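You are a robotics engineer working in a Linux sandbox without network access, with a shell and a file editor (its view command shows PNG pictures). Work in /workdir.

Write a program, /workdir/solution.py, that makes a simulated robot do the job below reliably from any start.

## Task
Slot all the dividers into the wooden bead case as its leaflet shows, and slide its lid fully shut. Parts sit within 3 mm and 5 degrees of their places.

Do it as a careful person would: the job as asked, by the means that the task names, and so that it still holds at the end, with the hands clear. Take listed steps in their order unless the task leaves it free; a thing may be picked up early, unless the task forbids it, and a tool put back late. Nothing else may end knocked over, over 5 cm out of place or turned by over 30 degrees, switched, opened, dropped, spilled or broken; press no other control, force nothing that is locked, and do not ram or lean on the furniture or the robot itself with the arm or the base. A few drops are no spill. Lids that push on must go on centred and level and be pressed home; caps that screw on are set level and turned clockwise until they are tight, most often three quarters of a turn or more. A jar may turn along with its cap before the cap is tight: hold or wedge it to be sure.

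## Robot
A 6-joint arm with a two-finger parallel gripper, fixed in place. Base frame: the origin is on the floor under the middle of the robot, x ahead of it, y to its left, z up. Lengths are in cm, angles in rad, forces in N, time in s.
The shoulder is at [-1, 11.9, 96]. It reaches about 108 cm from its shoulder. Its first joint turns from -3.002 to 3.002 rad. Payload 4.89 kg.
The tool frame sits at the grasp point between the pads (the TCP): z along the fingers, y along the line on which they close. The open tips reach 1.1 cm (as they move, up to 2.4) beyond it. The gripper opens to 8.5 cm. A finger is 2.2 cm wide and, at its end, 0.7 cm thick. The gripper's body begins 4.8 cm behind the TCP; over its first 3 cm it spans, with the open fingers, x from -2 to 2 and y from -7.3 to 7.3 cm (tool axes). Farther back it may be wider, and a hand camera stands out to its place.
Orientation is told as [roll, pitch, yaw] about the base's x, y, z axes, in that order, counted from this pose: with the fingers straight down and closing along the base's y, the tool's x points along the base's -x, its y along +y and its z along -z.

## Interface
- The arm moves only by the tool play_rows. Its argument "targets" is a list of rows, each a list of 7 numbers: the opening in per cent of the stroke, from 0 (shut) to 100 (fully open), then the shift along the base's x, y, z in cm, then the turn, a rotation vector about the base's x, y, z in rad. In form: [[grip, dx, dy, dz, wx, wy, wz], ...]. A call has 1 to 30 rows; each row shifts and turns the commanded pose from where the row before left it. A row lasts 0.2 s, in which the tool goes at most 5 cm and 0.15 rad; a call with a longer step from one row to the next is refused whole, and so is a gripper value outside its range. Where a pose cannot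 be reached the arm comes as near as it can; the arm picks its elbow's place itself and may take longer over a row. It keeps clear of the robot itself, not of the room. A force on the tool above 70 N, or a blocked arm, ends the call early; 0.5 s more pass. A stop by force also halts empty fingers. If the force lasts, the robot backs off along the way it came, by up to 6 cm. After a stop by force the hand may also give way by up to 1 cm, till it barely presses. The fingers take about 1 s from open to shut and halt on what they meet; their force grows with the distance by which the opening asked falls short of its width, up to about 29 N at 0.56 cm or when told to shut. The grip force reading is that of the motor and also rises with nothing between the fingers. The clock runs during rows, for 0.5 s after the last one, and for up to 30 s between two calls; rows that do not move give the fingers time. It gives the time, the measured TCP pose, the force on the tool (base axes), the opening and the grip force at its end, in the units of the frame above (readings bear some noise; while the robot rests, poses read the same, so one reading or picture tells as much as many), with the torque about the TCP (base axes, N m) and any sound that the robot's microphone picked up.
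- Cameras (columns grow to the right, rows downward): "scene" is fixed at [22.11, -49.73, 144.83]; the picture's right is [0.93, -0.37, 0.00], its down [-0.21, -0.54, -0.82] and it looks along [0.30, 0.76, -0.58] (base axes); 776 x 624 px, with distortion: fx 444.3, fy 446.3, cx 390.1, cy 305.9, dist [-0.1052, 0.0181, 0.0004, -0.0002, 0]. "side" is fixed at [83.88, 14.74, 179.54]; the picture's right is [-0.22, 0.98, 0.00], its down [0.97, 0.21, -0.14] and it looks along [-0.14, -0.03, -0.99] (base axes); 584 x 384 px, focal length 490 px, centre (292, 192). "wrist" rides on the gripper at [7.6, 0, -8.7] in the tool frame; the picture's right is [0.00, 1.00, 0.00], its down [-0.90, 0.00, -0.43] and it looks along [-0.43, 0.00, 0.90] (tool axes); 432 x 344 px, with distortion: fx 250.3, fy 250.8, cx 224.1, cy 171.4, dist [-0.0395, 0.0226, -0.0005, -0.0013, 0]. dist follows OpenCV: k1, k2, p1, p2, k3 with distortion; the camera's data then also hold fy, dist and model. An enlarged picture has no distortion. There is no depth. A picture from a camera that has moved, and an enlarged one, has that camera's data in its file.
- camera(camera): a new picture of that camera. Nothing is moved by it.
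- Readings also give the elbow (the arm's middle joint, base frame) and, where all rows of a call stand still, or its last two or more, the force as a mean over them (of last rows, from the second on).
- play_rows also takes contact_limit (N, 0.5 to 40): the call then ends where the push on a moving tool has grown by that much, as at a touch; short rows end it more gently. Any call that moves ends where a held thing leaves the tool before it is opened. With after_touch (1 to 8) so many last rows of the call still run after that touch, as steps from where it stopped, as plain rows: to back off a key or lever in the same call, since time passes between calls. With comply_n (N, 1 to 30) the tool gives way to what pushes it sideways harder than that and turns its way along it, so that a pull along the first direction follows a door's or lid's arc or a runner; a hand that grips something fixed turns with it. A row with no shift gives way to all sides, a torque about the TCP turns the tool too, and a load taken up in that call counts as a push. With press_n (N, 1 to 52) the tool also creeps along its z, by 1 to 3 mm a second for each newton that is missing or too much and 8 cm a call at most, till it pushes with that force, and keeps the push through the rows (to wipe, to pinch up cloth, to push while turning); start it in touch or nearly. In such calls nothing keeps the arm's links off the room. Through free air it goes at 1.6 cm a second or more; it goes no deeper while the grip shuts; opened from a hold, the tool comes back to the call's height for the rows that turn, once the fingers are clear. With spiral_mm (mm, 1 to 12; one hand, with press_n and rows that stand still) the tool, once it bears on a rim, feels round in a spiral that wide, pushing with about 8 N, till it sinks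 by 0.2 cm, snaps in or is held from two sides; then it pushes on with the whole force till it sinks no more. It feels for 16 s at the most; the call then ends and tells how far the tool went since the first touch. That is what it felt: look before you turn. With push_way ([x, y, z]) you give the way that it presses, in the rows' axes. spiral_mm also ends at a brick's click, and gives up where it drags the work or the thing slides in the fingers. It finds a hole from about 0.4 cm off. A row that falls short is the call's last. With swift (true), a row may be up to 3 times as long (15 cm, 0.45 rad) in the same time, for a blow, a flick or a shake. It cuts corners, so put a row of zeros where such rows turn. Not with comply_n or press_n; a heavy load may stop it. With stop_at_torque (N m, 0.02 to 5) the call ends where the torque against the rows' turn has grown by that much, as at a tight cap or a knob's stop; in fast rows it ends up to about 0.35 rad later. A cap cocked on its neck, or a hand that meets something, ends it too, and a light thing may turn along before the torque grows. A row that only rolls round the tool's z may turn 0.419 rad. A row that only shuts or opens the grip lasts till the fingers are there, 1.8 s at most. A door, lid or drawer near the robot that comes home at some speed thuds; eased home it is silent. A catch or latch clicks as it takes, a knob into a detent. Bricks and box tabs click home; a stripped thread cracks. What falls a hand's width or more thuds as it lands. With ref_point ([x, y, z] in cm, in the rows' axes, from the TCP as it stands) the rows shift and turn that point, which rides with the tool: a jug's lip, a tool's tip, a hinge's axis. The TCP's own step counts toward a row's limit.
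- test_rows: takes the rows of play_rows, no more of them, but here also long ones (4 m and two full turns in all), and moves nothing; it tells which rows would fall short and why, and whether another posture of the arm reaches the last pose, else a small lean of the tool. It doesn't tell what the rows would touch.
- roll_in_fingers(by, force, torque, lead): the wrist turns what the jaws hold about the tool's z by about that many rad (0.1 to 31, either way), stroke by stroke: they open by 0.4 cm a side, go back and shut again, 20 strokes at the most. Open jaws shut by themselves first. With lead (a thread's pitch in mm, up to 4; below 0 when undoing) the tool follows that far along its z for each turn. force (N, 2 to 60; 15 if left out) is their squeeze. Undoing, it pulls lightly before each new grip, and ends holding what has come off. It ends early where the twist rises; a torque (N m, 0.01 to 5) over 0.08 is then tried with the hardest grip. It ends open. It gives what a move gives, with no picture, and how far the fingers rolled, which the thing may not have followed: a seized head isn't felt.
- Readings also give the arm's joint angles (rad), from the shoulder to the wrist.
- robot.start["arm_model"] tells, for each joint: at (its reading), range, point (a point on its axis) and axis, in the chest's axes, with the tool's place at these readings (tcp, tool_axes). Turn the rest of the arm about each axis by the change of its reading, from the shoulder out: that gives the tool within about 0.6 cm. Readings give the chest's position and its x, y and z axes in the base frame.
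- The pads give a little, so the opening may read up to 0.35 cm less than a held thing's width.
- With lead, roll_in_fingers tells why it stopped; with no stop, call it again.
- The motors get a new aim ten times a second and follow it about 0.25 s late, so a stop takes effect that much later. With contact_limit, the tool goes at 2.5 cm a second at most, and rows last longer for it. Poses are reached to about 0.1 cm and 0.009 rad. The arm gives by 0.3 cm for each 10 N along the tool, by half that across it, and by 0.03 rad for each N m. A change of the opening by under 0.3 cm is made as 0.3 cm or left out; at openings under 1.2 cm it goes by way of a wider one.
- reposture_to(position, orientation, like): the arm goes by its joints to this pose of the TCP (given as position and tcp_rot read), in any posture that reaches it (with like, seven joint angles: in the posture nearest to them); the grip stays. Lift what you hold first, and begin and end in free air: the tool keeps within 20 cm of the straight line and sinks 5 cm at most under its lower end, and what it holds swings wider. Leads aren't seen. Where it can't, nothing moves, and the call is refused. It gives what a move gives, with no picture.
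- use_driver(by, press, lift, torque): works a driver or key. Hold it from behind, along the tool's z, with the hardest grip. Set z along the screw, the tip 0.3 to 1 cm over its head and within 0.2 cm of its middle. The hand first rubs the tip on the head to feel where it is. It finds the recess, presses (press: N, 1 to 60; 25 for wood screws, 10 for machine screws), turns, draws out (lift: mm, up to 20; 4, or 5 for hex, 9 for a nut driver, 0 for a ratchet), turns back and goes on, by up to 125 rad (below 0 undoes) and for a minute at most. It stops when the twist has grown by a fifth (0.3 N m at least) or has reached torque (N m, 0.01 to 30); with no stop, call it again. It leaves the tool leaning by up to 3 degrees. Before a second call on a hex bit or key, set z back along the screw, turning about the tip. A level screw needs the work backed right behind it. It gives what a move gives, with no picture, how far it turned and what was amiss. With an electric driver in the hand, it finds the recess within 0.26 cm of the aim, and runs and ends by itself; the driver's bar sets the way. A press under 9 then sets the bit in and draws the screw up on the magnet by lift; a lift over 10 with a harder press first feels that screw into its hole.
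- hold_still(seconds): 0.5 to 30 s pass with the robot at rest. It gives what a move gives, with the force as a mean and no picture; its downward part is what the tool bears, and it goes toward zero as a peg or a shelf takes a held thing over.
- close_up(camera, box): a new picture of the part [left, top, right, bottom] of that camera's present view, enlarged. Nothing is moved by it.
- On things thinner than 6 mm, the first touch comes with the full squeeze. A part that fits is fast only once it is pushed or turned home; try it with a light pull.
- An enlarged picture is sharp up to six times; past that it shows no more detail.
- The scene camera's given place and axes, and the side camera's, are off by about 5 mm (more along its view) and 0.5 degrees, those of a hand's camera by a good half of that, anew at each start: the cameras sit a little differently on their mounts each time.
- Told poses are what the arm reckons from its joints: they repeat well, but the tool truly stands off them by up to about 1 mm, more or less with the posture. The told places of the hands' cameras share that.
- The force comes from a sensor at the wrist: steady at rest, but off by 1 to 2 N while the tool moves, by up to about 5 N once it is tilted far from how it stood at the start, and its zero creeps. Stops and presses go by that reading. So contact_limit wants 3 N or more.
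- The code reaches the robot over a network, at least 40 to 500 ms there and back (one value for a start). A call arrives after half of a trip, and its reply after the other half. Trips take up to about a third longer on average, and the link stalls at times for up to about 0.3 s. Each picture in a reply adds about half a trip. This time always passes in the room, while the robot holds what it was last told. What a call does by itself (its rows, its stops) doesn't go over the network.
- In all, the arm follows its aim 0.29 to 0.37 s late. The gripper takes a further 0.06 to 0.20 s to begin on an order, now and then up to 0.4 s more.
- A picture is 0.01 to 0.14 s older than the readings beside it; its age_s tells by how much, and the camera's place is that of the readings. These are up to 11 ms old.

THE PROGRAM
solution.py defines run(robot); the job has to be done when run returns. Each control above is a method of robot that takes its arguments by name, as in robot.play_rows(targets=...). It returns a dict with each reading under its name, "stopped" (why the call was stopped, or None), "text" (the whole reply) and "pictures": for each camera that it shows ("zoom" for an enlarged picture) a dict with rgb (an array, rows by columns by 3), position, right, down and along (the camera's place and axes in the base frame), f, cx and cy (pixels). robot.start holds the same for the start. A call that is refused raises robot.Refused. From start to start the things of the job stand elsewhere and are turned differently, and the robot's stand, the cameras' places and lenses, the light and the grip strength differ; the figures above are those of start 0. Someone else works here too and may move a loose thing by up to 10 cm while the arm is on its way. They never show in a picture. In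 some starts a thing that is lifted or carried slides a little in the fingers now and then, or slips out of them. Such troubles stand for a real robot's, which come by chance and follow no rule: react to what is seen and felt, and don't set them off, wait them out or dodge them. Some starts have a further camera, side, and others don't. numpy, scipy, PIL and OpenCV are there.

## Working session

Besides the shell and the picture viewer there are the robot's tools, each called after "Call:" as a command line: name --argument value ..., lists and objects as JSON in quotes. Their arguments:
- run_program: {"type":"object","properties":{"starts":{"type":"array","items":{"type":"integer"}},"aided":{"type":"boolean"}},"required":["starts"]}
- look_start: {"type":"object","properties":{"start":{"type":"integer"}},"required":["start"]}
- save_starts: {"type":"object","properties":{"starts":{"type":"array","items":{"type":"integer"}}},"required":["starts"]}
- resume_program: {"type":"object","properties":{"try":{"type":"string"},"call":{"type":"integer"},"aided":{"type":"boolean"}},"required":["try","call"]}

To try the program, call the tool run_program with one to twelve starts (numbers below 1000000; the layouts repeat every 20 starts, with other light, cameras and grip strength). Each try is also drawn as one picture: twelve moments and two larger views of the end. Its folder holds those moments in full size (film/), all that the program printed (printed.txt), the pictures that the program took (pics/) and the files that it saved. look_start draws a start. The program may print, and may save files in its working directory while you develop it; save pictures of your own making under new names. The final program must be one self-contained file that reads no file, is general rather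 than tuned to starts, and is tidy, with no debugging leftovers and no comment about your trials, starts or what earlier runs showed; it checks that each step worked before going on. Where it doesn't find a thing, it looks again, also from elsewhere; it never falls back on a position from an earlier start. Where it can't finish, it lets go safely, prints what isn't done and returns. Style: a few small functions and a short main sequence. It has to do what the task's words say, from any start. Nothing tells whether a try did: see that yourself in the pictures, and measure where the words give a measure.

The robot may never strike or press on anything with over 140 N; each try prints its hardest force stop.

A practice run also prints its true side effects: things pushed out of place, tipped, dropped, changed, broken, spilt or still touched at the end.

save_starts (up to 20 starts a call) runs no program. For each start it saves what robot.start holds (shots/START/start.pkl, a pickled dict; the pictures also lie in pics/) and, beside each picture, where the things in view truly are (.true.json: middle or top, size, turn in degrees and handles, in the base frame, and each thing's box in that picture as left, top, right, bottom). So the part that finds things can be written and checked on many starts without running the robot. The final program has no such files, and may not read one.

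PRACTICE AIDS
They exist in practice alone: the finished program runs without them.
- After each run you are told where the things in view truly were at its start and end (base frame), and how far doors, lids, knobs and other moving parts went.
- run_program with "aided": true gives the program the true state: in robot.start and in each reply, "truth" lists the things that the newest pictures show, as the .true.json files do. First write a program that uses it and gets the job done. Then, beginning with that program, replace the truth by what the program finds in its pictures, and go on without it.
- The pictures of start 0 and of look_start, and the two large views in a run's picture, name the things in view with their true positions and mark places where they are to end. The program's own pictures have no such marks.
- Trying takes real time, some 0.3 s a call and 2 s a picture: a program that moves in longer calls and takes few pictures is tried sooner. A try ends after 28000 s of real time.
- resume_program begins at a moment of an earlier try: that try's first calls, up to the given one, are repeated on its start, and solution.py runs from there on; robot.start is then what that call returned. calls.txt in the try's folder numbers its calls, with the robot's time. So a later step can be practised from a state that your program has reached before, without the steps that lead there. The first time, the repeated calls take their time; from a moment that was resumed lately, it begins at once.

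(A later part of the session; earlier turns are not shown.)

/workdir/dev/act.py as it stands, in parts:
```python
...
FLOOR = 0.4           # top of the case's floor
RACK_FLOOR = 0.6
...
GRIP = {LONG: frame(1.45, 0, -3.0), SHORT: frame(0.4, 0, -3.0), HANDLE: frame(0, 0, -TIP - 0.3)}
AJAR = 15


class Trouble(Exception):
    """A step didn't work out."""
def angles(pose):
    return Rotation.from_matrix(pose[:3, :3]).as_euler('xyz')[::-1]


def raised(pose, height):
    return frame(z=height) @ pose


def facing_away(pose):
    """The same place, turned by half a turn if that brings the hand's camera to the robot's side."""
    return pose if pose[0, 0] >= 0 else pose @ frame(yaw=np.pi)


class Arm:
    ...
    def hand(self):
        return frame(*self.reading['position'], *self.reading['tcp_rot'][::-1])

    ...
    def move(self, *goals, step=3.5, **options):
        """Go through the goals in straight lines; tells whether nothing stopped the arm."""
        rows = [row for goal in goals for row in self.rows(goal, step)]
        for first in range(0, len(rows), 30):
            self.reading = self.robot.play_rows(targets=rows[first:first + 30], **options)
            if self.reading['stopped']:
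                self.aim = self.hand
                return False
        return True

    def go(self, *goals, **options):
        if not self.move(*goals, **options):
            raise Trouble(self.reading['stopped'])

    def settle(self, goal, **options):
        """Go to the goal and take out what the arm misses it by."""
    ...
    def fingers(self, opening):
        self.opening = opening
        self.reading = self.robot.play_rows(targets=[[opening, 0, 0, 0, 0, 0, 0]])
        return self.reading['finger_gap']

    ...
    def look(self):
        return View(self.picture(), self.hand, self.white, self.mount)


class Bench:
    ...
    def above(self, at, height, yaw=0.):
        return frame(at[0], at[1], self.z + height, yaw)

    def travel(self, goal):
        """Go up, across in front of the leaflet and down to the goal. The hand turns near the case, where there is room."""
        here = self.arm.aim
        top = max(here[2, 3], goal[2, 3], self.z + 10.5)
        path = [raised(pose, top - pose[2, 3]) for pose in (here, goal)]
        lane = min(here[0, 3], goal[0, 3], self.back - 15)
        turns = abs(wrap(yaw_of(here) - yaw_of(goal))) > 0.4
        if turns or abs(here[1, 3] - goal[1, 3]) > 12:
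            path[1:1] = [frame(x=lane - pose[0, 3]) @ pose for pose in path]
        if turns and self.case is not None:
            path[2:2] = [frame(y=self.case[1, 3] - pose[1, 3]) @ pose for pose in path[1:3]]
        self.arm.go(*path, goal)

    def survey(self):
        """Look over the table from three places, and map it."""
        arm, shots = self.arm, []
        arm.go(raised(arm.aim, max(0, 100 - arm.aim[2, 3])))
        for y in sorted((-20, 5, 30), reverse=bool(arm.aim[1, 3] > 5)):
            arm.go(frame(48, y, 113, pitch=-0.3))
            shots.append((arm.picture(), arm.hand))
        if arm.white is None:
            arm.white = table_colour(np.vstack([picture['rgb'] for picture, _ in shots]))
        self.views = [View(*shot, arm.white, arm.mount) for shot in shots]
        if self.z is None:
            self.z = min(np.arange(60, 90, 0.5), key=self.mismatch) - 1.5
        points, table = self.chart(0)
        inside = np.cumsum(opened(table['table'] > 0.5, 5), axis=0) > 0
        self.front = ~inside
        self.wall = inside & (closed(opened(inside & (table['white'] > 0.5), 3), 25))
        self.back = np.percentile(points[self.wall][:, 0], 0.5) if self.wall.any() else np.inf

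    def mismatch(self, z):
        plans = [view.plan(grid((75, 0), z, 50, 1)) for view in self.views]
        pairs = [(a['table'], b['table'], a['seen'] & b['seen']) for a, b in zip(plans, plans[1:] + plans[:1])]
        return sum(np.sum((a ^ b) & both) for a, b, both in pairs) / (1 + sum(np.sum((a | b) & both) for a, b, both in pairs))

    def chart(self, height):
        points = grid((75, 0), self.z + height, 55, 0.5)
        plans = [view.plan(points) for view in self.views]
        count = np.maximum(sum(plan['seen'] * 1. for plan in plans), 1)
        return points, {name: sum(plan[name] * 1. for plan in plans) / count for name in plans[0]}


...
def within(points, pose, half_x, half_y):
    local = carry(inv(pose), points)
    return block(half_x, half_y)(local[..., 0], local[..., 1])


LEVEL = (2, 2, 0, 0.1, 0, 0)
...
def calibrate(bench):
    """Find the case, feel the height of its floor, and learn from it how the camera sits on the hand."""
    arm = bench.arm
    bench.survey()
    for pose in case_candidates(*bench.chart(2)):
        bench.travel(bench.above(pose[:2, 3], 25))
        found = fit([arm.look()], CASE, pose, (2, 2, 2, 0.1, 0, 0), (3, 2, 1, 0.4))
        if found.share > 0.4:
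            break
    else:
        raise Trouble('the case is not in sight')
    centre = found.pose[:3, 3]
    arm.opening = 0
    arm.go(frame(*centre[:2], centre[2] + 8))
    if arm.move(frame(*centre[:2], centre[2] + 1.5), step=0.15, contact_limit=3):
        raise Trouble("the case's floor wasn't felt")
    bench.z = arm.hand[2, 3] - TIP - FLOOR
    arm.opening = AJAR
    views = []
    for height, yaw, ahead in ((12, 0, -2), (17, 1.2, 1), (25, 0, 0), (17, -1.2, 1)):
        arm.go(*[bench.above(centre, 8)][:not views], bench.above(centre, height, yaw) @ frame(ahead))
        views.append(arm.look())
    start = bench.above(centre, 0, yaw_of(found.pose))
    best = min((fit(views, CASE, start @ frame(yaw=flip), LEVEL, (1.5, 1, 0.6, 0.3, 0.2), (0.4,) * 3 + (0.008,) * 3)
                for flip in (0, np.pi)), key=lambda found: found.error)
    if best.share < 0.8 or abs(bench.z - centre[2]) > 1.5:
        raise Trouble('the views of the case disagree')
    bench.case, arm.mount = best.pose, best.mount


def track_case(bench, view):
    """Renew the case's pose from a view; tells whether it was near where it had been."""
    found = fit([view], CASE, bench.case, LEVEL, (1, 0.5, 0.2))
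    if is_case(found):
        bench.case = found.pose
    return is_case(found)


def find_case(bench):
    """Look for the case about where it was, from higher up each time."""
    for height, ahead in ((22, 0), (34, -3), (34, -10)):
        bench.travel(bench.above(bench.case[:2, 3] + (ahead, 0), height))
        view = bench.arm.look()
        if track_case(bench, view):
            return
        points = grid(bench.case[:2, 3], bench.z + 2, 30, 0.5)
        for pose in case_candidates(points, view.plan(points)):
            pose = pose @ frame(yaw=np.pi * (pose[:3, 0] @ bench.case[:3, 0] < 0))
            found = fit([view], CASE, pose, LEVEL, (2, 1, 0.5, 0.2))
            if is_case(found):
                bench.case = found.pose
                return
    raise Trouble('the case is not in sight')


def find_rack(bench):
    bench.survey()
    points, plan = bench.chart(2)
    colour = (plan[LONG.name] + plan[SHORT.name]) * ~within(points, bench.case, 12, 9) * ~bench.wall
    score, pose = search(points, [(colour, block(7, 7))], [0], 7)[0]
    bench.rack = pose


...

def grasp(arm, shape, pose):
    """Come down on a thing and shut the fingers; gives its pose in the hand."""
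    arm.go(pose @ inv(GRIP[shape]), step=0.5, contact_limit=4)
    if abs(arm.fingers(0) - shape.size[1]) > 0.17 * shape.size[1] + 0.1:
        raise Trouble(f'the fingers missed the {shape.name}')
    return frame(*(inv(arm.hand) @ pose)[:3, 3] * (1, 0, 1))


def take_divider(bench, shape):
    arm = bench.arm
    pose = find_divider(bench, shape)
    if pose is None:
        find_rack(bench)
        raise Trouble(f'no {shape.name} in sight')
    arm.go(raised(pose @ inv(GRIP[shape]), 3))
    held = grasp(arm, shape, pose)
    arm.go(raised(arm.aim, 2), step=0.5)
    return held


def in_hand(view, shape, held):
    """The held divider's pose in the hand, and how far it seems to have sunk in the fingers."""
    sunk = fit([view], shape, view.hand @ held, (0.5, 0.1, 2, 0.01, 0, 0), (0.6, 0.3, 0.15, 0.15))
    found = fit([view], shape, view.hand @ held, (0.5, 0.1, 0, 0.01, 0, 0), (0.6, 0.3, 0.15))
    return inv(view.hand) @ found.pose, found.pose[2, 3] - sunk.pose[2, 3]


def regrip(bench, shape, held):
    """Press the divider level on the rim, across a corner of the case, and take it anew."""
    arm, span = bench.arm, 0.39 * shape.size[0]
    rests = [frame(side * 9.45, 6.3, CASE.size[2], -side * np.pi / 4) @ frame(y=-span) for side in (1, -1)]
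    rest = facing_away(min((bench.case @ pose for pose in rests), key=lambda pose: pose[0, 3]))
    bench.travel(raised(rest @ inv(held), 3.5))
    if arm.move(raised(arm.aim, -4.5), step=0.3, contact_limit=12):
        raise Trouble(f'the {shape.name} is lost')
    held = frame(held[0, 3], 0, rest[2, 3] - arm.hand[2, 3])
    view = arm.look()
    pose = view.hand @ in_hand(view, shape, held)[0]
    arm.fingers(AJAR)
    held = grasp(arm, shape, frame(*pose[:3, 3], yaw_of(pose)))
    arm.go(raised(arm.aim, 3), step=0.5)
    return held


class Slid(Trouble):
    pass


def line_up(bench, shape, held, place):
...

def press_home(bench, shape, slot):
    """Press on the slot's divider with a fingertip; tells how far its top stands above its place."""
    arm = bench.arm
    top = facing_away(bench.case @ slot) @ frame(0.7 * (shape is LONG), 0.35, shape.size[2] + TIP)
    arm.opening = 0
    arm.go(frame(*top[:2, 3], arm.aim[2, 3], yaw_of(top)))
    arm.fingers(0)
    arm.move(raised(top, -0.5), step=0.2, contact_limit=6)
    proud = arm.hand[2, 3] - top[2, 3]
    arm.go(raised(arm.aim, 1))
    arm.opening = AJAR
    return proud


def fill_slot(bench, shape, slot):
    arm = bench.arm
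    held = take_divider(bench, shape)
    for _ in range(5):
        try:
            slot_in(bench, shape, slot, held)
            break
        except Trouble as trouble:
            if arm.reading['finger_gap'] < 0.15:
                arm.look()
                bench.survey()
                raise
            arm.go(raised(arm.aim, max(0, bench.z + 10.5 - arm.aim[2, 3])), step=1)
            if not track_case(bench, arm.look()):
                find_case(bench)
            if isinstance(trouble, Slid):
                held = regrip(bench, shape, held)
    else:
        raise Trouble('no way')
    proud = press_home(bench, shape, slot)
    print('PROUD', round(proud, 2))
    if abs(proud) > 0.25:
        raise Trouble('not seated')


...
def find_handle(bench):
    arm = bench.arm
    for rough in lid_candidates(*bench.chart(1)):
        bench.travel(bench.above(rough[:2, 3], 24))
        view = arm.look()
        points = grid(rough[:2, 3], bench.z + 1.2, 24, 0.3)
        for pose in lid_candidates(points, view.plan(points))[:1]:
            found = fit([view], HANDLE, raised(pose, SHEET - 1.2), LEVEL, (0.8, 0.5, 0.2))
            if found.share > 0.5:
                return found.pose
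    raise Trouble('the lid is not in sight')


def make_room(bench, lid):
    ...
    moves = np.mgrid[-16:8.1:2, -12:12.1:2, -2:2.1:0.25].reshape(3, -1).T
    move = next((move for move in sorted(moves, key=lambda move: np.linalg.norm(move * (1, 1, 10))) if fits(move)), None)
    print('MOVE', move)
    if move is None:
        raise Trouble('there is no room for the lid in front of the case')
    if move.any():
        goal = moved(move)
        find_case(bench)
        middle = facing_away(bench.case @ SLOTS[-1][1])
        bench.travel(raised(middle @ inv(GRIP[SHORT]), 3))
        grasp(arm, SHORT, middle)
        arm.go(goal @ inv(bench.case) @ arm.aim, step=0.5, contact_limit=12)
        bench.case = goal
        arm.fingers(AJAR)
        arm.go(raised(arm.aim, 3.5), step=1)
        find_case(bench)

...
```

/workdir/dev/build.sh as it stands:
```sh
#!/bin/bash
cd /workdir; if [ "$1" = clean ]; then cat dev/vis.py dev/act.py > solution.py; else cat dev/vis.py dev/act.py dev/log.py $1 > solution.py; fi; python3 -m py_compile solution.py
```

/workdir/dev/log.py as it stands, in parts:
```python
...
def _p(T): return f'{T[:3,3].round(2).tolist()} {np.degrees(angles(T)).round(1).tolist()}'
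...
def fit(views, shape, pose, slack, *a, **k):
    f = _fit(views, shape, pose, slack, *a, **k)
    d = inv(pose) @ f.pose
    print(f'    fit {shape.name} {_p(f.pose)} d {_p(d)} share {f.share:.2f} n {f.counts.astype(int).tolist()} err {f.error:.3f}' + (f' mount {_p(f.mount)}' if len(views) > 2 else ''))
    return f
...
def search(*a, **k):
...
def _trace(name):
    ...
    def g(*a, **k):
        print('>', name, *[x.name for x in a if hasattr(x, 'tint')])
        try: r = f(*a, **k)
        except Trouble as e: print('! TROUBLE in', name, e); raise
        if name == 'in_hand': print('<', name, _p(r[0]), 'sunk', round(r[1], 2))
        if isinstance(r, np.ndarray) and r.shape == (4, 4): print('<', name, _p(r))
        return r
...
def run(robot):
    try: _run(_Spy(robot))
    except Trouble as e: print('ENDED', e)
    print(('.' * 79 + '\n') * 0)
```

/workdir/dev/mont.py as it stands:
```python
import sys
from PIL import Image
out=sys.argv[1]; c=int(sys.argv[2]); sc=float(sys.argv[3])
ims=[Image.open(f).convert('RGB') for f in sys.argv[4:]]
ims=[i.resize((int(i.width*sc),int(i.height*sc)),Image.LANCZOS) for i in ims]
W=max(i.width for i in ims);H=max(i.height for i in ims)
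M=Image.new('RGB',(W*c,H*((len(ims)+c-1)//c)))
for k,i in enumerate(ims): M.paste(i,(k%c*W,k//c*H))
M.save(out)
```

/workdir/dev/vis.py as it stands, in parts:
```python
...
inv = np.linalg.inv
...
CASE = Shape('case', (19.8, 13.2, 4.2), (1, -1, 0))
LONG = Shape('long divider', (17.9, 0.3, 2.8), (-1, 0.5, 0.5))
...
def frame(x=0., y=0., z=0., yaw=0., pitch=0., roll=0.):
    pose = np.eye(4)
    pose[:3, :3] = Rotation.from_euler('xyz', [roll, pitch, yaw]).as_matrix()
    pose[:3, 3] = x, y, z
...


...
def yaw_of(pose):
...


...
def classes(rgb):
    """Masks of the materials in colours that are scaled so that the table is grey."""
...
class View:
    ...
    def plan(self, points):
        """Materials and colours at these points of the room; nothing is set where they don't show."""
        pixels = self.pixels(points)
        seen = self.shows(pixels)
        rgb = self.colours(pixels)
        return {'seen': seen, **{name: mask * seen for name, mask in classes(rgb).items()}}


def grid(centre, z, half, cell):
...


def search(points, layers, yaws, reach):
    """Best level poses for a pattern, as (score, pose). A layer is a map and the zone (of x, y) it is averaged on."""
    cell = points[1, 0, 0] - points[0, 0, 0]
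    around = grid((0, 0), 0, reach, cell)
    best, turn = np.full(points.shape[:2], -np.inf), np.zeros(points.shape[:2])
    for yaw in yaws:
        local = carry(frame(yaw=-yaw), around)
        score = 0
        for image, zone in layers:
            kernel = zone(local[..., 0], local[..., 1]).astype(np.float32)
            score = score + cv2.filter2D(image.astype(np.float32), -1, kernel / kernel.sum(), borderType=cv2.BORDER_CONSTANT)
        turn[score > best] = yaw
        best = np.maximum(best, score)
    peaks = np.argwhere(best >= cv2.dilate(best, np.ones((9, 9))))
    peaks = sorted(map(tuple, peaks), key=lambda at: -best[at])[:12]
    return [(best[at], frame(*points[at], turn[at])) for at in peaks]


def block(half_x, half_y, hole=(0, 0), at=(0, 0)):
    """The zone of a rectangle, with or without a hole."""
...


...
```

```bash
cd /workdir; python3 - <<'E'
v=open('dev/vis.py').read()
v=v.replace("return {'seen': seen, **{name: mask * seen for name, mask in classes(rgb).items()}}","return {name: 1. * mask * seen for name, mask in dict(classes(rgb), seen=True).items()}")
v=v.replace("cv2.dilate(best, np.ones((9, 9)))","cv2.dilate(best, np.ones((2 * round(2 / cell) + 1,) * 2))")
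open('dev/vis.py','w').write(v)
s=open('dev/act.py').read()
s=s.replace('''def facing_away(pose):
    """The same place, turned by half a turn if that brings the hand's camera to the robot's side."""
    return pose if pose[0, 0] >= 0 else pose @ frame(yaw=np.pi)
''','''def outward(pose):
    """The level offset of a pose from the arm's first joint."""
    return np.array([pose[0, 3] - 6, pose[1, 3], 0])


def radius(pose):
    return np.linalg.norm(outward(pose))


def turned_like(pose, way):
    """The same place, turned by half a turn if that brings its x nearer to this direction."""
    return pose if pose[:3, 0] @ way >= 0 else pose @ frame(yaw=np.pi)
''')
s=s.replace("AJAR = 15\n","AJAR = 15\nREACH = 90.7          # from the first joint, with the fingers straight down at the table\n")
s=s.replace('''            if self.reading['stopped']:
                self.aim = self.hand
                return False
''','''            if self.reading['stopped'] or 'out of reach' in self.reading['text']:
                self.aim = self.hand
                return False
''').replace("raise Trouble(self.reading['stopped'])","raise Trouble(self.reading['stopped'] or 'out of reach')")
s=s.replace("top = max(here[2, 3], goal[2, 3], self.z + 10.5)","top = max(min(here[2, 3], goal[2, 3]), self.z + 10.5)")
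s=s.replace('''    def travel(self, goal):''','''    def facing(self, pose):
        """The same place, with the hand's camera on the side away from the leaflet."""
        offsets = self.leaflet - pose[:3, 3]
        return turned_like(pose, min(offsets, key=np.linalg.norm, default=outward(pose)))

    def look_from(self, pose):
        self.travel(frame(*outward(pose) * min(0, (REACH - 6) / radius(pose) - 1)) @ pose)
        return self.arm.look()

    def travel(self, goal):''')
s=s.replace("        self.back = np.percentile(points[self.wall][:, 0], 0.5) if self.wall.any() else np.inf\n","        self.leaflet = points[self.wall]\n        self.back = self.leaflet[:, 0].min(initial=np.inf)\n")
s=s.replace("pairs = [(a['table'], b['table'], a['seen'] & b['seen'])","pairs = [(a['table'] > 0, b['table'] > 0, a['seen'] * b['seen'] > 0)")
s=s.replace("plan['seen'] * 1. for","plan['seen'] for").replace("plan[name] * 1. for","plan[name] for")
s=s.replace('''        bench.travel(bench.above(pose[:2, 3], 25))
        found = fit([arm.look()], CASE''','''        found = fit([bench.look_from(bench.above(pose[:2, 3], 25))], CASE''')
s=s.replace('''        bench.travel(bench.above(bench.case[:2, 3] + (ahead, 0), height))
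        view = bench.arm.look()
''','''        view = bench.look_from(bench.above(bench.case[:2, 3] + (ahead, 0), height))
''').replace("((22, 0), (34, -3), (34, -10))","((22, 0), (30, -4), (34, -10))")
s=s.replace("            pose = pose @ frame(yaw=np.pi * (pose[:3, 0] @ bench.case[:3, 0] < 0))\n            found = fit([view], CASE, pose,","            found = fit([view], CASE, turned_like(pose, bench.case[:3, 0]),")
s=s.replace('''        bench.travel(bench.above(rough[:2, 3], 24))
        view = arm.look()
''','''        view = bench.look_from(bench.above(rough[:2, 3], 24))
''')
a=s.index("def find_rack"); b=s.index("def grasp")
s=s[:a]+'''def find_rack(bench, shape):
    bench.survey()
    points, plan = bench.chart(2)
    colour = plan[shape.name] * ~within(points, bench.case, 12, 9) * ~bench.wall
    bench.rack = raised(search(points, [(colour, block(7, 7)), (colour, block(3, 3))], [0], 7)[0][1], -2)


def sight_dividers(bench, shape):
    """Rough poses of the dividers of this kind that stand in the rack, the nearest first."""
    length = shape.size[0] / 2
    for _ in range(3):
        view = bench.look_from(raised(bench.rack @ frame(2), 25))
        points = grid(bench.rack[:2, 3], bench.z + RACK_FLOOR + shape.size[2], 24, 0.15)
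        colour = view.plan(points)[shape.name] * ~within(points, bench.case, 10.4, 7.1)
        layers = [(colour, block(length, 0.16)), (-0.5 * colour, block(length + 1, 1.5, (length + 0.2, 1.1)))]
        peaks = search(points, layers, np.radians(np.arange(0, 180, 2)), length + 2)
        poses = sorted((raised(pose, -shape.size[2]) for score, pose in peaks if score > max(0.25, peaks[0][0] / 2)), key=radius)
        if not poses:
            find_rack(bench, shape)
            continue
        offset = inv(bench.rack) @ poses[0]
        bench.rack = turned_like(poses[0], bench.rack[:3, 0])
        if abs(offset[0, 3]) < 1.5 and abs(offset[1, 3]) < 7 and abs(offset[1, 0]) < 0.2:
            return poses
        bench.rack = bench.facing(poses[0])
    raise Trouble(f'no {shape.name} is in sight')


'''+s[b:]
a=s.index("def take_divider"); b=s.index("def press_home")
s=s[:a]+'''def take_divider(bench, shape):
    """Take the nearest divider of this kind. Draw the rack closer by it if the farthest is out of reach."""
    arm = bench.arm
    poses = sight_dividers(bench, shape)
    pose = bench.facing(poses[0])
    bench.travel(raised(pose @ inv(GRIP[shape]), 4.2))
    found = fit([arm.look()], shape, pose, LEVEL, (1.2, 0.6, 0.3, 0.15))
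    if found.share < 0.6 or found.counts[0] < 15:
        raise Trouble(f'the {shape.name} has moved')
    arm.go(raised(found.pose @ inv(GRIP[shape]), 3))
    held = grasp(arm, shape, found.pose)
    beyond = radius(poses[-1]) - REACH
    if beyond > 0.3:
        share = arm.aim[:3, 1] @ outward(poses[-1]) / radius(poses[-1])
        arm.go(arm.aim @ frame(y=np.clip(-beyond / share, -4, 4)), step=0.5, contact_limit=8)
    arm.go(raised(arm.aim, 2), step=0.5)
    return held


def in_hand(view, shape, held):
    if view.gap < 0.15:
        raise Trouble(f'the {shape.name} has slipped out of the fingers')
    return inv(view.hand) @ fit([view], shape, view.hand @ held, (0.5, 0.1, 0, 0.01, 0, 0), (0.6, 0.3, 0.15)).pose


def line_up(bench, shape, held, place):
    """Bring the held divider to a pose in the case's frame, by what the camera shows of both."""
    arm = bench.arm
    for _ in range(4):
        view = arm.look()
        view.gap = arm.reading['finger_gap']
        held = in_hand(view, shape, held)
        if not track_case(bench, view):
            raise Trouble('the case has moved')
        goal = bench.case @ place @ inv(held)
        if np.linalg.norm(goal[:3, 3] - view.hand[:3, 3]) < 0.5:
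            arm.settle(goal, step=1)
            return held
        arm.go(goal, step=1, contact_limit=6)
    raise Trouble(f"the {shape.name} doesn't come to rest over its place")


def true_up(bench, shape, slot, held):
    """Press the divider level on the rim, across a corner of the case, and so feel how deep it hangs in the fingers.
    If it has slid, take it anew there."""
    arm = bench.arm
    rests = [frame(side * 9.45, 6.3, CASE.size[2], -side * np.pi / 4) @ frame(y=-0.39 * shape.size[0]) for side in (1, -1)]
    rest = max((bench.facing(bench.case @ pose) for pose in rests), key=lambda pose: pose[:3, 0] @ (bench.case @ slot)[:3, 0])
    place = inv(bench.case) @ rest
    bench.travel(raised(rest @ inv(held), 3))
    if not track_case(bench, arm.look()):
        raise Trouble('the case has moved')
    rest = bench.case @ place
    arm.go(raised(rest @ inv(held), 2.6))
    if arm.move(raised(arm.aim, -3.6), step=0.4, contact_limit=12):
        raise Trouble(f'the {shape.name} has slipped out of the fingers')
    pose = arm.hand @ held
    held = inv(arm.hand) @ frame(*pose[:2, 3], rest[2, 3], yaw_of(pose), 0, angles(pose)[2])
    print('DEPTH', held[2, 3].round(2))
    if abs(held[2, 3] - GRIP[shape][2, 3]) > 0.6:
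        view = arm.look()
        view.gap = arm.reading['finger_gap']
        pose = view.hand @ in_hand(view, shape, held)
        arm.fingers(AJAR)
        held = grasp(arm, shape, frame(*pose[:3, 3], yaw_of(pose)))
    arm.go(raised(arm.aim, 1), step=1)
    return held


def slot_in(bench, shape, slot, held):
    """A long divider goes down between the walls askew, where it has play, and is straightened on top of its slots."""
    arm = bench.arm
    slot = inv(bench.case) @ bench.facing(bench.case @ slot)
    held = true_up(bench, shape, slot, held)
    side = np.sign((inv(bench.case @ slot) @ arm.aim)[1, 0])

    def at(height, skew=0.):
        return raised(slot, height - FLOOR) @ frame(yaw=side * skew)

    def hand_at(*where):
        return bench.case @ at(*where) @ inv(held)

    skew = 0.25 * (shape is LONG)
    arm.go(hand_at(5.2, skew))
    held = line_up(bench, shape, held, at(4.8, skew))
    if shape is LONG:
        arm.go(hand_at(3.7, skew), hand_at(3.7, 0.14), step=0.25, contact_limit=4)
        arm.move(raised(arm.aim, -0.9), step=0.1, contact_limit=3.5)
        height = (inv(bench.case) @ arm.hand @ held)[2, 3]
        print('LINER', round(height, 2))
        arm.go(hand_at(height), step=0.25)
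        held = line_up(bench, shape, held, at(height))
    arm.move(raised(arm.aim, (hand_at(2.6) - arm.hand)[2, 3]), step=0.2, contact_limit=6)
    arm.reading = arm.robot.hold_still(seconds=0.5)
    print('ENTER', arm.reading['ft_force'], (np.array(arm.reading['wrist_torque']) @ arm.hand[:3, :3]).round(2))
    arm.move(raised(arm.aim, (hand_at(-0.2) - arm.hand)[2, 3]), step=0.2, contact_limit=6)
    short = (arm.hand - hand_at(FLOOR))[2, 3]
    print('SHORT', round(short, 2))
    if short > 0.6:
        raise Trouble(f'the {shape.name} stopped {short:.1f} cm above the floor')
    arm.fingers(AJAR)
    arm.go(raised(arm.aim, 3.5), step=1)


'''+s[b:]
s=s.replace("top = facing_away(bench.case @ slot)","top = bench.facing(bench.case @ slot)").replace("middle = facing_away(","middle = bench.facing(")
s=s.replace('''            if isinstance(trouble, Slid):
                held = regrip(bench, shape, held)
''','')
s=s.replace("    find_rack(bench)\n    for shape","    find_rack(bench, LONG)\n    for shape")
s=s.replace('''    arm.opening = 0
    arm.go(frame(*top[:2, 3], arm.aim[2, 3], yaw_of(top)))
    arm.fingers(0)
''','''    arm.opening = 0
    arm.go(frame(*top[:2, 3], arm.aim[2, 3], yaw_of(top)))
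''')
open('dev/act.py','w').write(s)
l=open('dev/log.py').read()
l=l.replace("        if name == 'in_hand': print('<', name, _p(r[0]), 'sunk', round(r[1], 2))\n","").replace("'regrip ","'true_up sight_dividers ").replace(" in_hand "," ")
l=l.replace("    except Trouble as e: print('ENDED', e)\n    print(('.' * 79 + '\\n') * 0)","    except Trouble as e: print('ENDED', e)\n    else: print('FINISHED')")
open('dev/log.py','w').write(l)
E
grep -n facing_away dev/act.py; dev/build.sh; tail -5 dev/log.py
```

```text
_run = run
def run(robot):
    try: _run(_Spy(robot))
    except Trouble as e: print('ENDED', e)
    else: print('FINISHED')
```

```bash
cd /workdir; python3 - <<'E'
l=open('dev/log.py').read()
l=l.replace("_T = {}\n","""_LOG = open('log.txt', 'w'); _print = print; _NOTES = []
def print(*a):
    _print(*a, file=_LOG, flush=True)
    if str(a[0]).startswith(('! TROUBLE', 'Not')): _NOTES.append(' '.join(map(str, a))[:90])
""")
l=l.replace("""    except Trouble as e: print('ENDED', e)
    else: print('FINISHED')""","""    except Trouble as e: _print('ENDED', e); print('ENDED', e)
    except Exception: print(traceback.format_exc()); _print(traceback.format_exc()[-300:])
    else: _print('FINISHED'); print('FINISHED')
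    _print(len(_NOTES), 'troubles', *_NOTES[:1])""")
open('dev/log.py','w').write(l)
E
dev/build.sh
```

```text
(no output)
```

Call:
run_program --starts '[37,40,41,43,44,46]' --aided true

```text
start 37: the program ran to its end; ended at 519 s after 242 calls; force stops 0; side effects: none; picture: runs/010_start37/film.png
truly, at the start (base frame, cm): wooden bead case middle [60.9, 1.3, 76.1], turned -69.0 degrees; long divider middle [54.1, 31.3, 76.0], turned -61.0 degrees; long divider middle [62.0, 35.7, 76.0], turned -61.0 degrees; short divider middle [48.9, 28.4, 76.0], turned -61.0 degrees; short divider middle [51.5, 29.9, 76.0], turned -61.0 degrees; short divider middle [56.7, 32.8, 76.0], turned -61.0 degrees; short divider middle [59.3, 34.3, 76.0], turned -61.0 degrees; short divider middle [64.6, 37.2, 76.0], turned -61.0 degrees; sliding lid middle [54.7, -25.2, 74.9], turned 73.0 degrees; sample stand middle [72.1, -30.5, 82.3], turned -70.0 degrees; pink melon bead middle [55.1, -41.0, 75.8], turned -90.0 degrees; gold spacer bead middle [60.3, -41.0, 75.4], turned -90.0 degrees; purple round bead middle [65.5, -41.0, 75.7], turned -90.0 degrees; pin board middle [62.9, -41.0, 74.7], turned -90.0 degrees; yellow round bead middle [70.7, -41.0, 75.7], turned -90.0 degrees; case leaflet middle [83.2, 17.4, 88.9], turned -92.0 degrees
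truly, at the end (base frame, cm): wooden bead case middle [61.0, 1.2, 76.1], turned -69.0 degrees; long divider middle [62.8, 1.8, 75.8], turned -69.0 degrees; long divider middle [59.3, 0.5, 75.8], turned -69.0 degrees; short divider middle [59.0, 6.6, 75.8], turned 21.0 degrees; short divider middle [63.2, -4.3, 75.8], turned 21.0 degrees; short divider middle [60.0, 3.8, 75.8], turned 21.0 degrees; short divider middle [62.1, -1.6, 75.8], turned 21.0 degrees; short divider middle [61.1, 1.1, 75.8], turned 21.0 degrees; sliding lid middle [54.7, -25.2, 74.9], turned 73.0 degrees; pink melon bead middle [55.1, -41.0, 75.8], turned -90.0 degrees; gold spacer bead middle [60.3, -41.0, 75.4], turned -90.0 degrees; sample stand middle [72.1, -30.5, 82.3], turned -70.0 degrees; pin board middle [62.9, -41.0, 74.7], turned -90.0 degrees; purple round bead middle [65.5, -41.0, 75.7], turned -90.0 degrees; yellow round bead middle [70.7, -41.0, 75.7], turned -90.0 degrees; end knob middle [54.1, -54.0, 74.8], turned 90.0 degrees
ENDED the lid has moved
1 troubles ! TROUBLE in shut_lid the lid has moved

start 40: the program ran to its end; ended at 291 s after 142 calls; force stops 0; side effects: bc short2 is still touched; picture: runs/010_start40/film.png
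truly, at the start (base frame, cm): wooden bead case middle [75.5, 5.4, 76.1], turned 88.0 degrees; long divider middle [84.1, 29.2, 76.0], turned -108.0 degrees; long divider middle [92.7, 26.4, 76.0], turned -108.0 degrees; short divider middle [78.4, 31.0, 76.0], turned -108.0 degrees; short divider middle [81.2, 30.1, 76.0], turned -108.0 degrees; short divider middle [87.0, 28.2, 76.0], turned -108.0 degrees; short divider middle [89.8, 27.3, 76.0], turned -108.0 degrees; short divider middle [95.5, 25.5, 76.0], turned -108.0 degrees; sliding lid middle [72.4, -14.7, 74.9], turned -5.0 degrees; pink melon bead middle [70.1, -46.0, 75.8], turned -90.0 degrees
truly, at the end (base frame, cm): wooden bead case middle [75.5, 5.4, 76.1], turned 88.0 degrees; long divider middle [73.6, 5.5, 75.8], turned 88.0 degrees; long divider middle [77.4, 5.4, 75.8], turned 88.0 degrees; short divider middle [75.9, 32.1, 76.0], turned -110.0 degrees; short divider middle [75.3, 5.5, 94.1], turned 0.0 degrees; short divider middle [84.4, 29.1, 76.0], turned -110.0 degrees; short divider middle [87.3, 28.1, 76.0], turned -110.0 degrees; short divider middle [92.9, 26.1, 76.0], turned -110.0 degrees; sliding lid middle [72.4, -14.7, 74.9], turned -5.0 degrees; case leaflet middle [95.1, -5.2, 88.9], turned -88.0 degrees; divider rack middle [84.4, 29.1, 74.8], turned -110.0 degrees
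ENDED no way
11 troubles ! TROUBLE in true_up the case has moved

start 41: the program ran to its end; ended at 510 s after 253 calls; force stops 0; side effects: none; picture: runs/010_start41/film.png
truly, at the start (base frame, cm): wooden bead case middle [71.6, 14.8, 76.1], turned -157.0 degrees; long divider middle [70.9, 39.8, 76.0], turned -80.0 degrees; long divider middle [79.7, 41.4, 76.0], turned -80.0 degrees; short divider middle [64.9, 38.7, 76.0], turned -80.0 degrees; short divider middle [67.9, 39.3, 76.0], turned -80.0 degrees; short divider middle [73.8, 40.3, 76.0], turned -80.0 degrees; short divider middle [76.8, 40.9, 76.0], turned -80.0 degrees; short divider middle [82.7, 41.9, 76.0], turned -80.0 degrees; sliding lid middle [71.7, -8.5, 74.9], turned -77.0 degrees; pink melon bead middle [70.1, -36.0, 75.8], turned -90.0 degrees
truly, at the end (base frame, cm): wooden bead case middle [71.6, 12.8, 76.1], turned -158.0 degrees; long divider middle [72.3, 11.0, 75.8], turned 22.0 degrees; long divider middle [70.9, 14.6, 75.8], turned 22.0 degrees; short divider middle [77.0, 15.0, 75.8], turned -68.0 degrees; short divider middle [66.2, 10.6, 75.8], turned -68.0 degrees; short divider middle [74.3, 13.9, 75.8], turned -68.0 degrees; short divider middle [68.9, 11.7, 75.8], turned -68.0 degrees; short divider middle [71.6, 12.8, 75.8], turned -68.0 degrees; sliding lid middle [66.1, -9.8, 74.9], turned -78.0 degrees; sample stand middle [87.1, -25.5, 82.3], turned -70.0 degrees; pink melon bead middle [70.1, -36.0, 75.8], turned -90.0 degrees; gold spacer bead middle [75.3, -36.0, 75.4], turned -90.0 degrees; pin board middle [77.9, -36.0, 74.7], turned -90.0 degrees; purple round bead middle [80.5, -36.0, 75.7], turned -90.0 degrees;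 case leaflet middle [95.3, 12.7, 88.9], turned -94.0 degrees; end knob middle [69.1, -49.0, 74.8], turned 90.0 degrees
ENDED the lid has moved
1 troubles ! TROUBLE in shut_lid the lid has moved

start 43: the program ran to its end; ended at 288 s after 134 calls; force stops 0; side effects: bc short1 is still touched; picture: runs/010_start43/film.png
truly, at the start (base frame, cm): wooden bead case middle [73.9, -2.0, 76.1], turned 93.0 degrees; long divider middle [61.2, 32.1, 76.0], turned -81.0 degrees; long divider middle [70.1, 33.4, 76.0], turned -81.0 degrees; short divider middle [55.3, 31.2, 76.0], turned -81.0 degrees; short divider middle [58.3, 31.6, 76.0], turned -81.0 degrees; short divider middle [64.2, 32.5, 76.0], turned -81.0 degrees; short divider middle [67.2, 33.0, 76.0], turned -81.0 degrees; short divider middle [73.1, 33.8, 76.0], turned -81.0 degrees; sliding lid middle [56.9, -16.1, 74.9], turned 100.0 degrees; case leaflet middle [89.1, 10.0, 88.9], turned -90.0 degrees; divider rack middle [64.2, 32.5, 74.8], turned -81.0 degrees
truly, at the end (base frame, cm): wooden bead case middle [73.8, -2.0, 76.1], turned 93.0 degrees; long divider middle [71.9, -2.1, 75.8], turned -88.0 degrees; long divider middle [75.8, -2.0, 75.8], turned -87.0 degrees; short divider middle [74.2, -2.0, 94.4], turned 0.0 degrees; short divider middle [58.3, 31.6, 76.0], turned -81.0 degrees; short divider middle [64.2, 32.5, 76.0], turned -81.0 degrees; short divider middle [67.2, 33.0, 76.0], turned -81.0 degrees; short divider middle [73.1, 33.9, 76.0], turned -81.0 degrees; sliding lid middle [56.9, -16.1, 74.9], turned 100.0 degrees; case leaflet middle [89.1, 10.0, 88.9], turned -90.0 degrees; sample stand middle [77.1, -30.5, 82.3], turned -70.0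 degrees; divider rack middle [64.2, 32.5, 74.8], turned -81.0 degrees; yellow round bead middle [75.7, -41.0, 75.7], turned -90.0 degrees; purple round bead middle [70.5, -41.0, 75.7], turned -90.0 degrees; pin board middle [67.9, -41.0, 74.7], turned -90.0 degrees
ENDED no way
11 troubles ! TROUBLE in true_up the case has moved

start 44: the program ran to its end; ended at 543 s after 257 calls; force stops 0; side effects: bc lid is still touched; picture: runs/010_start44/film.png
truly, at the start (base frame, cm): wooden bead case middle [74.6, 4.0, 76.1], turned -123.0 degrees; long divider middle [70.4, 28.3, 76.0], turned -101.0 degrees; long divider middle [79.2, 26.6, 76.0], turned -101.0 degrees; short divider middle [64.5, 29.5, 76.0], turned -101.0 degrees; short divider middle [67.4, 28.9, 76.0], turned -101.0 degrees; short divider middle [73.3, 27.8, 76.0], turned -101.0 degrees; short divider middle [76.3, 27.2, 76.0], turned -101.0 degrees; short divider middle [82.2, 26.1, 76.0], turned -101.0 degrees; sliding lid middle [74.5, -18.6, 74.9], turned 17.0 degrees; divider rack middle [73.3, 27.8, 74.8], turned -101.0 degrees
truly, at the end (base frame, cm): wooden bead case middle [72.8, 4.0, 76.1], turned -123.0 degrees; long divider middle [74.4, 3.0, 75.8], turned 58.0 degrees; long divider middle [71.2, 5.1, 75.8], turned 57.0 degrees; short divider middle [69.7, -0.9, 75.8], turned -32.0 degrees; short divider middle [75.9, 8.9, 75.8], turned -32.0 degrees; short divider middle [71.2, 1.6, 75.8], turned -32.0 degrees; short divider middle [74.4, 6.5, 75.8], turned -32.0 degrees; short divider middle [72.7, 4.0, 75.8], turned -33.0 degrees; sliding lid middle [71.0, 5.2, 84.3], turned -122.0 degrees; divider rack middle [73.6, 27.7, 74.8], turned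 -100.0 degrees; case leaflet middle [96.3, -5.7, 88.9], turned -89.0 degrees
ENDED the case has moved
1 troubles ! TROUBLE in shut_lid the case has moved

start 46: the program ran to its end; ended at 281 s after 139 calls; force stops 0; side effects: bc short1 is still touched; picture: runs/010_start46/film.png
truly, at the start (base frame, cm): wooden bead case middle [78.1, -10.2, 76.1], turned 160.0 degrees; long divider middle [76.2, 21.5, 76.0], turned -114.0 degrees; long divider middle [84.4, 17.8, 76.0], turned -114.0 degrees; short divider middle [70.8, 24.0, 76.0], turned -114.0 degrees; short divider middle [73.5, 22.8, 76.0], turned -114.0 degrees; short divider middle [79.0, 20.3, 76.0], turned -114.0 degrees; short divider middle [81.7, 19.0, 76.0], turned -114.0 degrees; short divider middle [87.2, 16.6, 76.0], turned -114.0 degrees; sliding lid middle [77.6, -36.5, 74.9], turned 102.0 degrees
truly, at the end (base frame, cm): wooden bead case middle [78.1, -10.2, 76.1], turned 160.0 degrees; long divider middle [77.4, -12.0, 75.8], turned 160.0 degrees; long divider middle [78.7, -8.4, 75.8], turned 160.0 degrees; short divider middle [78.5, -10.3, 94.4], turned 180.0 degrees; short divider middle [73.6, 22.7, 76.0], turned -114.0 degrees; short divider middle [79.1, 20.2, 76.0], turned -114.0 degrees; short divider middle [81.8, 19.0, 76.0], turned -114.0 degrees; short divider middle [87.3, 16.5, 76.0], turned -114.0 degrees; sliding lid middle [77.6, -36.5, 74.9], turned 102.0 degrees; case leaflet middle [102.0, -8.5, 88.9], turned -92.0 degrees; divider rack middle [79.1, 20.2, 74.8], turned -114.0 degrees; sample stand middle [92.1, -45.5, 82.3], turned -70.0 degrees
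ENDED no way
11 troubles ! TROUBLE in true_up the case has moved
```

```bash
cd /workdir; for s in 37 40 41 43 44 46; do echo "== $s"; grep -E "^(DEPTH|LINER|ENTER|SHORT|PROUD|MOVE)" runs/010_start$s/log.txt | sed -e 's/ENTER \[[^,]*,[^,]*,/E/' -e 's/DEPTH/\nD/' -e 's/LINER/L/' -e 's/SHORT/S/' -e 's/PROUD/P/' | tr '\n' ' ' | sed 's/ D/\nD/g' ; echo; grep -B3 -m1 TROUBLE runs/010_start$s/log.txt | cut -c1-170; done
```

```text
== 37

D -2.92 L 3.23 E -0.3] [-0.06  0.02  0.01] S -0.0 P -0.01 
D -2.81 L 3.17 E -0.5] [ 0.01  0.05 -0.01] S -0.02 P -0.02 
D -3.29 E -0.3] [0.07 0.02 0.02] S -0.01 P -0.02 
D -2.89 E -0.4] [0.08 0.03 0.01] S 0.03 P -0.01 
D -3.0 E -0.7] [0.13 0.08 0.01] S -0.0 P -0.03 
D -4.02 E -0.4] [0.08 0.06 0.01] S 0.01 P -0.03 
D -3.34 E -0.9] [0.1  0.08 0.01] S -0.01 P -0.04 MOVE [0. 0. 0.] 
  241 t518.4 n8 [57.99, -28.35, 81.91] [0.002, 0.0, 1.248] F [0.3, -0.5, -0.8] T [0.08, 0.02, 0.0] gap 2.6 
  242 camera  CASE [61.0, 1.2] -69.0 0
    fit lid [58.49, -26.32, 74.32] [72.1, 0.0, 0.0] d [0.12, 0.11, 0.0] [0.1, 0.0, 0.0] share 0.45 n [0, 6, 3] err 0.688
! TROUBLE in shut_lid the lid has moved
== 40

D -3.22 L 3.21 E 0.4] [0.03 0.07 0.02] S -0.04 P 0.02 
D -2.91 L 3.22 E 0.5] [-0.05  0.04  0.02] S 0.01 P 0.02 
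  113 t244.1 n26 [71.9, -0.25, 84.1] [0.0, -0.003, -0.832] F [-0.1, 0.0, 0.6] T [0.01, -0.03, 0.01] gap 0.29 
  114 camera  CASE [75.5, 5.4] 88.0 0 HELD short divider [-0.11, -0.04, -1.5] yaw -48.0 tilt 0
    fit case [75.52, 5.58, 73.98] [87.4, 0.0, 0.0] d [0.06, -0.02, 0.0] [0.0, 0.0, 0.0] share 0.97 n [63, 0, 12] err 0.122
! TROUBLE in true_up the case has moved
== 41

D -2.77 L 3.17 E 0.4] [-0.06 -0.03  0.01] S -0.03 P -0.01 
D -2.88 L 3.22 E 0.5] [-0.05 -0.05  0.01] S 0.0 P 0.0 
D -2.88 E 0.6] [ 0.06 -0.1   0.01] S 0.01 P 0.0 
D -2.91 E 0.5] [-0.   -0.18  0.02] S -0.06 P -0.01 
D -2.81 E 0.3] [ 0.02 -0.11  0.04] S -0.01 P -0.02 
D -2.91 E 0.9] [-0.01 -0.07  0.04] S 0.01 P -0.01 
D -2.83 E 0.4] [ 0.03 -0.02  0.  ] S -0.01 P 0.0 MOVE [ 0. -2.  0.] 
  252 t509.9 n30 [68.29, -11.33, 81.89] [-0.002, 0.003, 1.779] F [-0.7, 0.6, 0.8] T [-0.07, -0.12, -0.01] gap 2.6 
  253 camera  CASE [71.6, 12.8] -158.0 0
    fit lid [67.88, -9.38, 74.32] [-78.1, 0.0, 0.0] d [0.0, 0.0, 0.0] [-0.0, 0.0, 0.0] share 0.00 n [0, 0, 0] err 1.000
! TROUBLE in shut_lid the lid has moved
== 43

D -2.96 L 3.2 E 0.3] [-0.01 -0.05  0.05] S -0.02 P 0.03 
D -2.91 L 3.13 E -0.1] [ 0.05 -0.06  0.01] S -0.09 P 0.01 
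  105 t226.6 n27 [70.89, -8.16, 84.07] [-0.002, -0.004, -0.745] F [-0.3, 0.5, 0.3] T [-0.08, -0.04, 0.01] gap 0.28 
  106 camera  CASE [73.8, -2.0] 93.0 0 HELD short divider [0.32, 0.11, -1.57] yaw -43.0 tilt 0
    fit case [73.86, -2.05, 73.99] [92.6, 0.0, 0.0] d [0.01, 0.06, 0.0] [0.1, 0.0, 0.0] share 0.88 n [57, 1, 16] err 0.196
! TROUBLE in true_up the case has moved
== 44

D -2.96 L 3.19 E 1.0] [0.01 0.01 0.  ] S -0.01 P 0.02 
D -2.91 L 3.2 E 0.3] [ 0.08 -0.09 -0.01] S -0.01 P 0.02 
D -2.99 E 0.6] [ 0.03  0.08 -0.  ] S -0.0 P 0.03 
D -2.91 E 0.4] [-0.01  0.01  0.  ] S 0.02 P 0.02 
D -2.92 E 0.3] [-0.03  0.11 -0.01] S -0.0 P 0.02 
D -2.96 E 1.0] [ 0.    0.09 -0.  ] S -0.0 P 0.03 
D -2.88 E 0.3] [ 0.05  0.08 -0.02] S -0.01 P 0.02 MOVE [-2.  0.  0.] 
  256 t542.9 n5 [67.52, 7.25, 86.24] [0.003, -0.002, -2.132] F [0.2, -0.6, -1.0] T [0.1, 0.05, -0.01] gap 1.4 
  257 camera  CASE [72.8, 4.0] -123.0 0
    fit case [72.9, 4.04, 73.99] [-122.1, 0.0, 0.0] d [-0.04, 0.02, 0.0] [0.0, 0.0, 0.0] share 0.79 n [59, 10, 0] err 0.250
! TROUBLE in shut_lid the case has moved
== 46

D -2.98 L 3.2 E 0.0] [0.09 0.03 0.02] S 0.01 P 0.02 
D -2.95 L 3.18 E -0.4] [0.   0.   0.01] S -0.03 P 0.0 
  110 t236.8 n26 [82.65, -15.35, 84.21] [-0.002, 0.002, 0.428] F [0.4, -0.1, -0.6] T [0.01, 0.06, 0.02] gap 0.29 
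  111 camera  CASE [78.1, -10.2] 160.0 0 HELD short divider [0.25, -0.06, -1.61] yaw -156.0 tilt 0
    fit case [78.09, -10.18, 74.05] [159.8, 0.0, 0.0] d [0.08, -0.02, 0.0] [0.1, 0.0, 0.0] share 0.96 n [64, 0, 15] err 0.201
! TROUBLE in true_up the case has moved
```

```bash
cd /workdir; L(){ ls runs/$1/pics/*wrist.png | tail -$2 | head -1; }; python3 dev/mont.py /tmp/m.png 3 1.3 $(L 010_start37 2) $(L 010_start37 1) $(L 010_start41 1) $(L 010_start44 3) $(L 010_start44 2) $(L 010_start44 1); tail -32 runs/010_start44/log.txt | cut -c1-170
```

```text
    search [(2.65, [75.5, -22.5], 20), (1.65, [73.1, -15.0], -160), (1.63, [73.1, -6.3], 150)]
    fit lid [75.72, -22.43, 74.29] [17.5, 0.0, 0.0] d [0.24, -0.01, 0.0] [-2.5, 0.0, 0.0] share 1.00 n [38, 12, 12] err 0.210
< find_handle [75.72, -22.43, 74.29] [17.5, 0.0, 0.0]
> make_room
MOVE [-2.  0.  0.]
> find_case
  239 t507.3 n13 [74.73, 3.99, 95.92] [-0.004, 0.0, 0.002] F [0.0, -0.6, 0.0] T [0.08, 0.0, -0.01] gap 1.27 
  240 camera  CASE [74.7, 4.1] -123.0 0
    fit case [74.78, 4.05, 73.99] [-122.6, 0.0, 0.0] d [0.0, 0.02, 0.0] [0.0, 0.0, 0.0] share 1.00 n [78, 86, 0] err 0.017
  241 t511.4 n15 [74.45, 4.17, 80.35] [-0.002, -0.003, -0.567] F [0.9, 0.0, 0.7] T [0.0, 0.12, 0.0] gap 1.27 
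  242 t513.5 n7 [74.49, 4.17, 77.32] [-0.002, -0.003, -0.567] F [0.4, 0.1, 0.3] T [-0.01, 0.06, -0.01] gap 1.27 
  243 t514.9 n1 [74.49, 4.17, 77.32] [-0.002, -0.003, -0.569] F [0.8, 0.4, 0.2] T [0.02, 0.08, -0.03] gap 0.29 
  244 t516.7 n5 [72.51, 4.19, 77.33] [-0.002, -0.005, -0.567] F [2.0, -0.2, 0.0] T [0.07, 0.12, 0.0] gap 0.29 
  245 t518.6 n1 [72.51, 4.18, 77.33] [0.0, 0.003, -0.567] F [0.9, -0.4, -0.1] T [0.04, 0.13, 0.01] gap 1.27 
  246 t520.2 n4 [72.5, 4.15, 80.84] [0.0, 0.003, -0.567] F [1.1, -0.8, -1.0] T [0.11, 0.16, -0.01] gap 1.27 
> find_case
  247 t524.0 n15 [72.79, 3.94, 96.02] [0.002, 0.002, -0.003] F [0.7, 0.1, -0.5] T [-0.01, 0.12, -0.01] gap 1.27 
  248 camera  CASE [72.8, 4.0] -123.0 0
    fit case [72.86, 4.02, 73.99] [-122.1, 0.0, 0.0] d [-0.01, 0.11, 0.0] [0.5, 0.0, 0.0] share 1.00 n [78, 86, 0] err 0.016
  249 t528.0 n15 [73.84, -23.21, 81.88] [0.004, 0.004, 0.305] F [0.7, -0.3, 0.5] T [0.05, 0.09, 0.01] gap 2.59 
  250 camera  CASE [72.8, 4.0] -123.0 0
    fit lid [75.72, -22.39, 74.29] [17.8, 0.0, 0.0] d [0.0, 0.04, 0.0] [0.3, 0.0, 0.0] share 0.91 n [3, 6, 11] err 0.402
  251 t529.3 n2 [75.84, -22.53, 78.96] [0.004, 0.004, 0.305] F [0.8, -0.7, 0.3] T [0.09, 0.12, 0.0] gap 2.59 
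  252 t531.1 n5 [75.82, -22.52, 76.94] [0.004, 0.004, 0.305] F [0.4, -0.3, 0.1] T [0.03, 0.07, -0.01] gap 2.59 
  253 t532.5 n1 [75.82, -22.52, 76.94] [0.004, 0.004, 0.305] F [0.4, -0.5, 0.1] T [0.04, 0.01, -0.01] gap 1.4 
  254 t534.3 n5 [75.8, -22.51, 78.93] [0.002, 0.002, 0.305] F [0.3, -0.5, -1.2] T [0.04, 0.02, -0.02] gap 1.4 
  255 t541.1 n30 [67.56, 3.89, 84.44] [-0.004, 0.0, -1.869] F [0.9, -0.5, -1.1] T [0.09, 0.16, 0.0] gap 1.4 
  256 t542.9 n5 [67.52, 7.25, 86.24] [0.003, -0.002, -2.132] F [0.2, -0.6, -1.0] T [0.1, 0.05, -0.01] gap 1.4 
  257 camera  CASE [72.8, 4.0] -123.0 0
    fit case [72.9, 4.04, 73.99] [-122.1, 0.0, 0.0] d [-0.04, 0.02, 0.0] [0.0, 0.0, 0.0] share 0.79 n [59, 10, 0] err 0.250
! TROUBLE in shut_lid the case has moved
ENDED the case has moved
```

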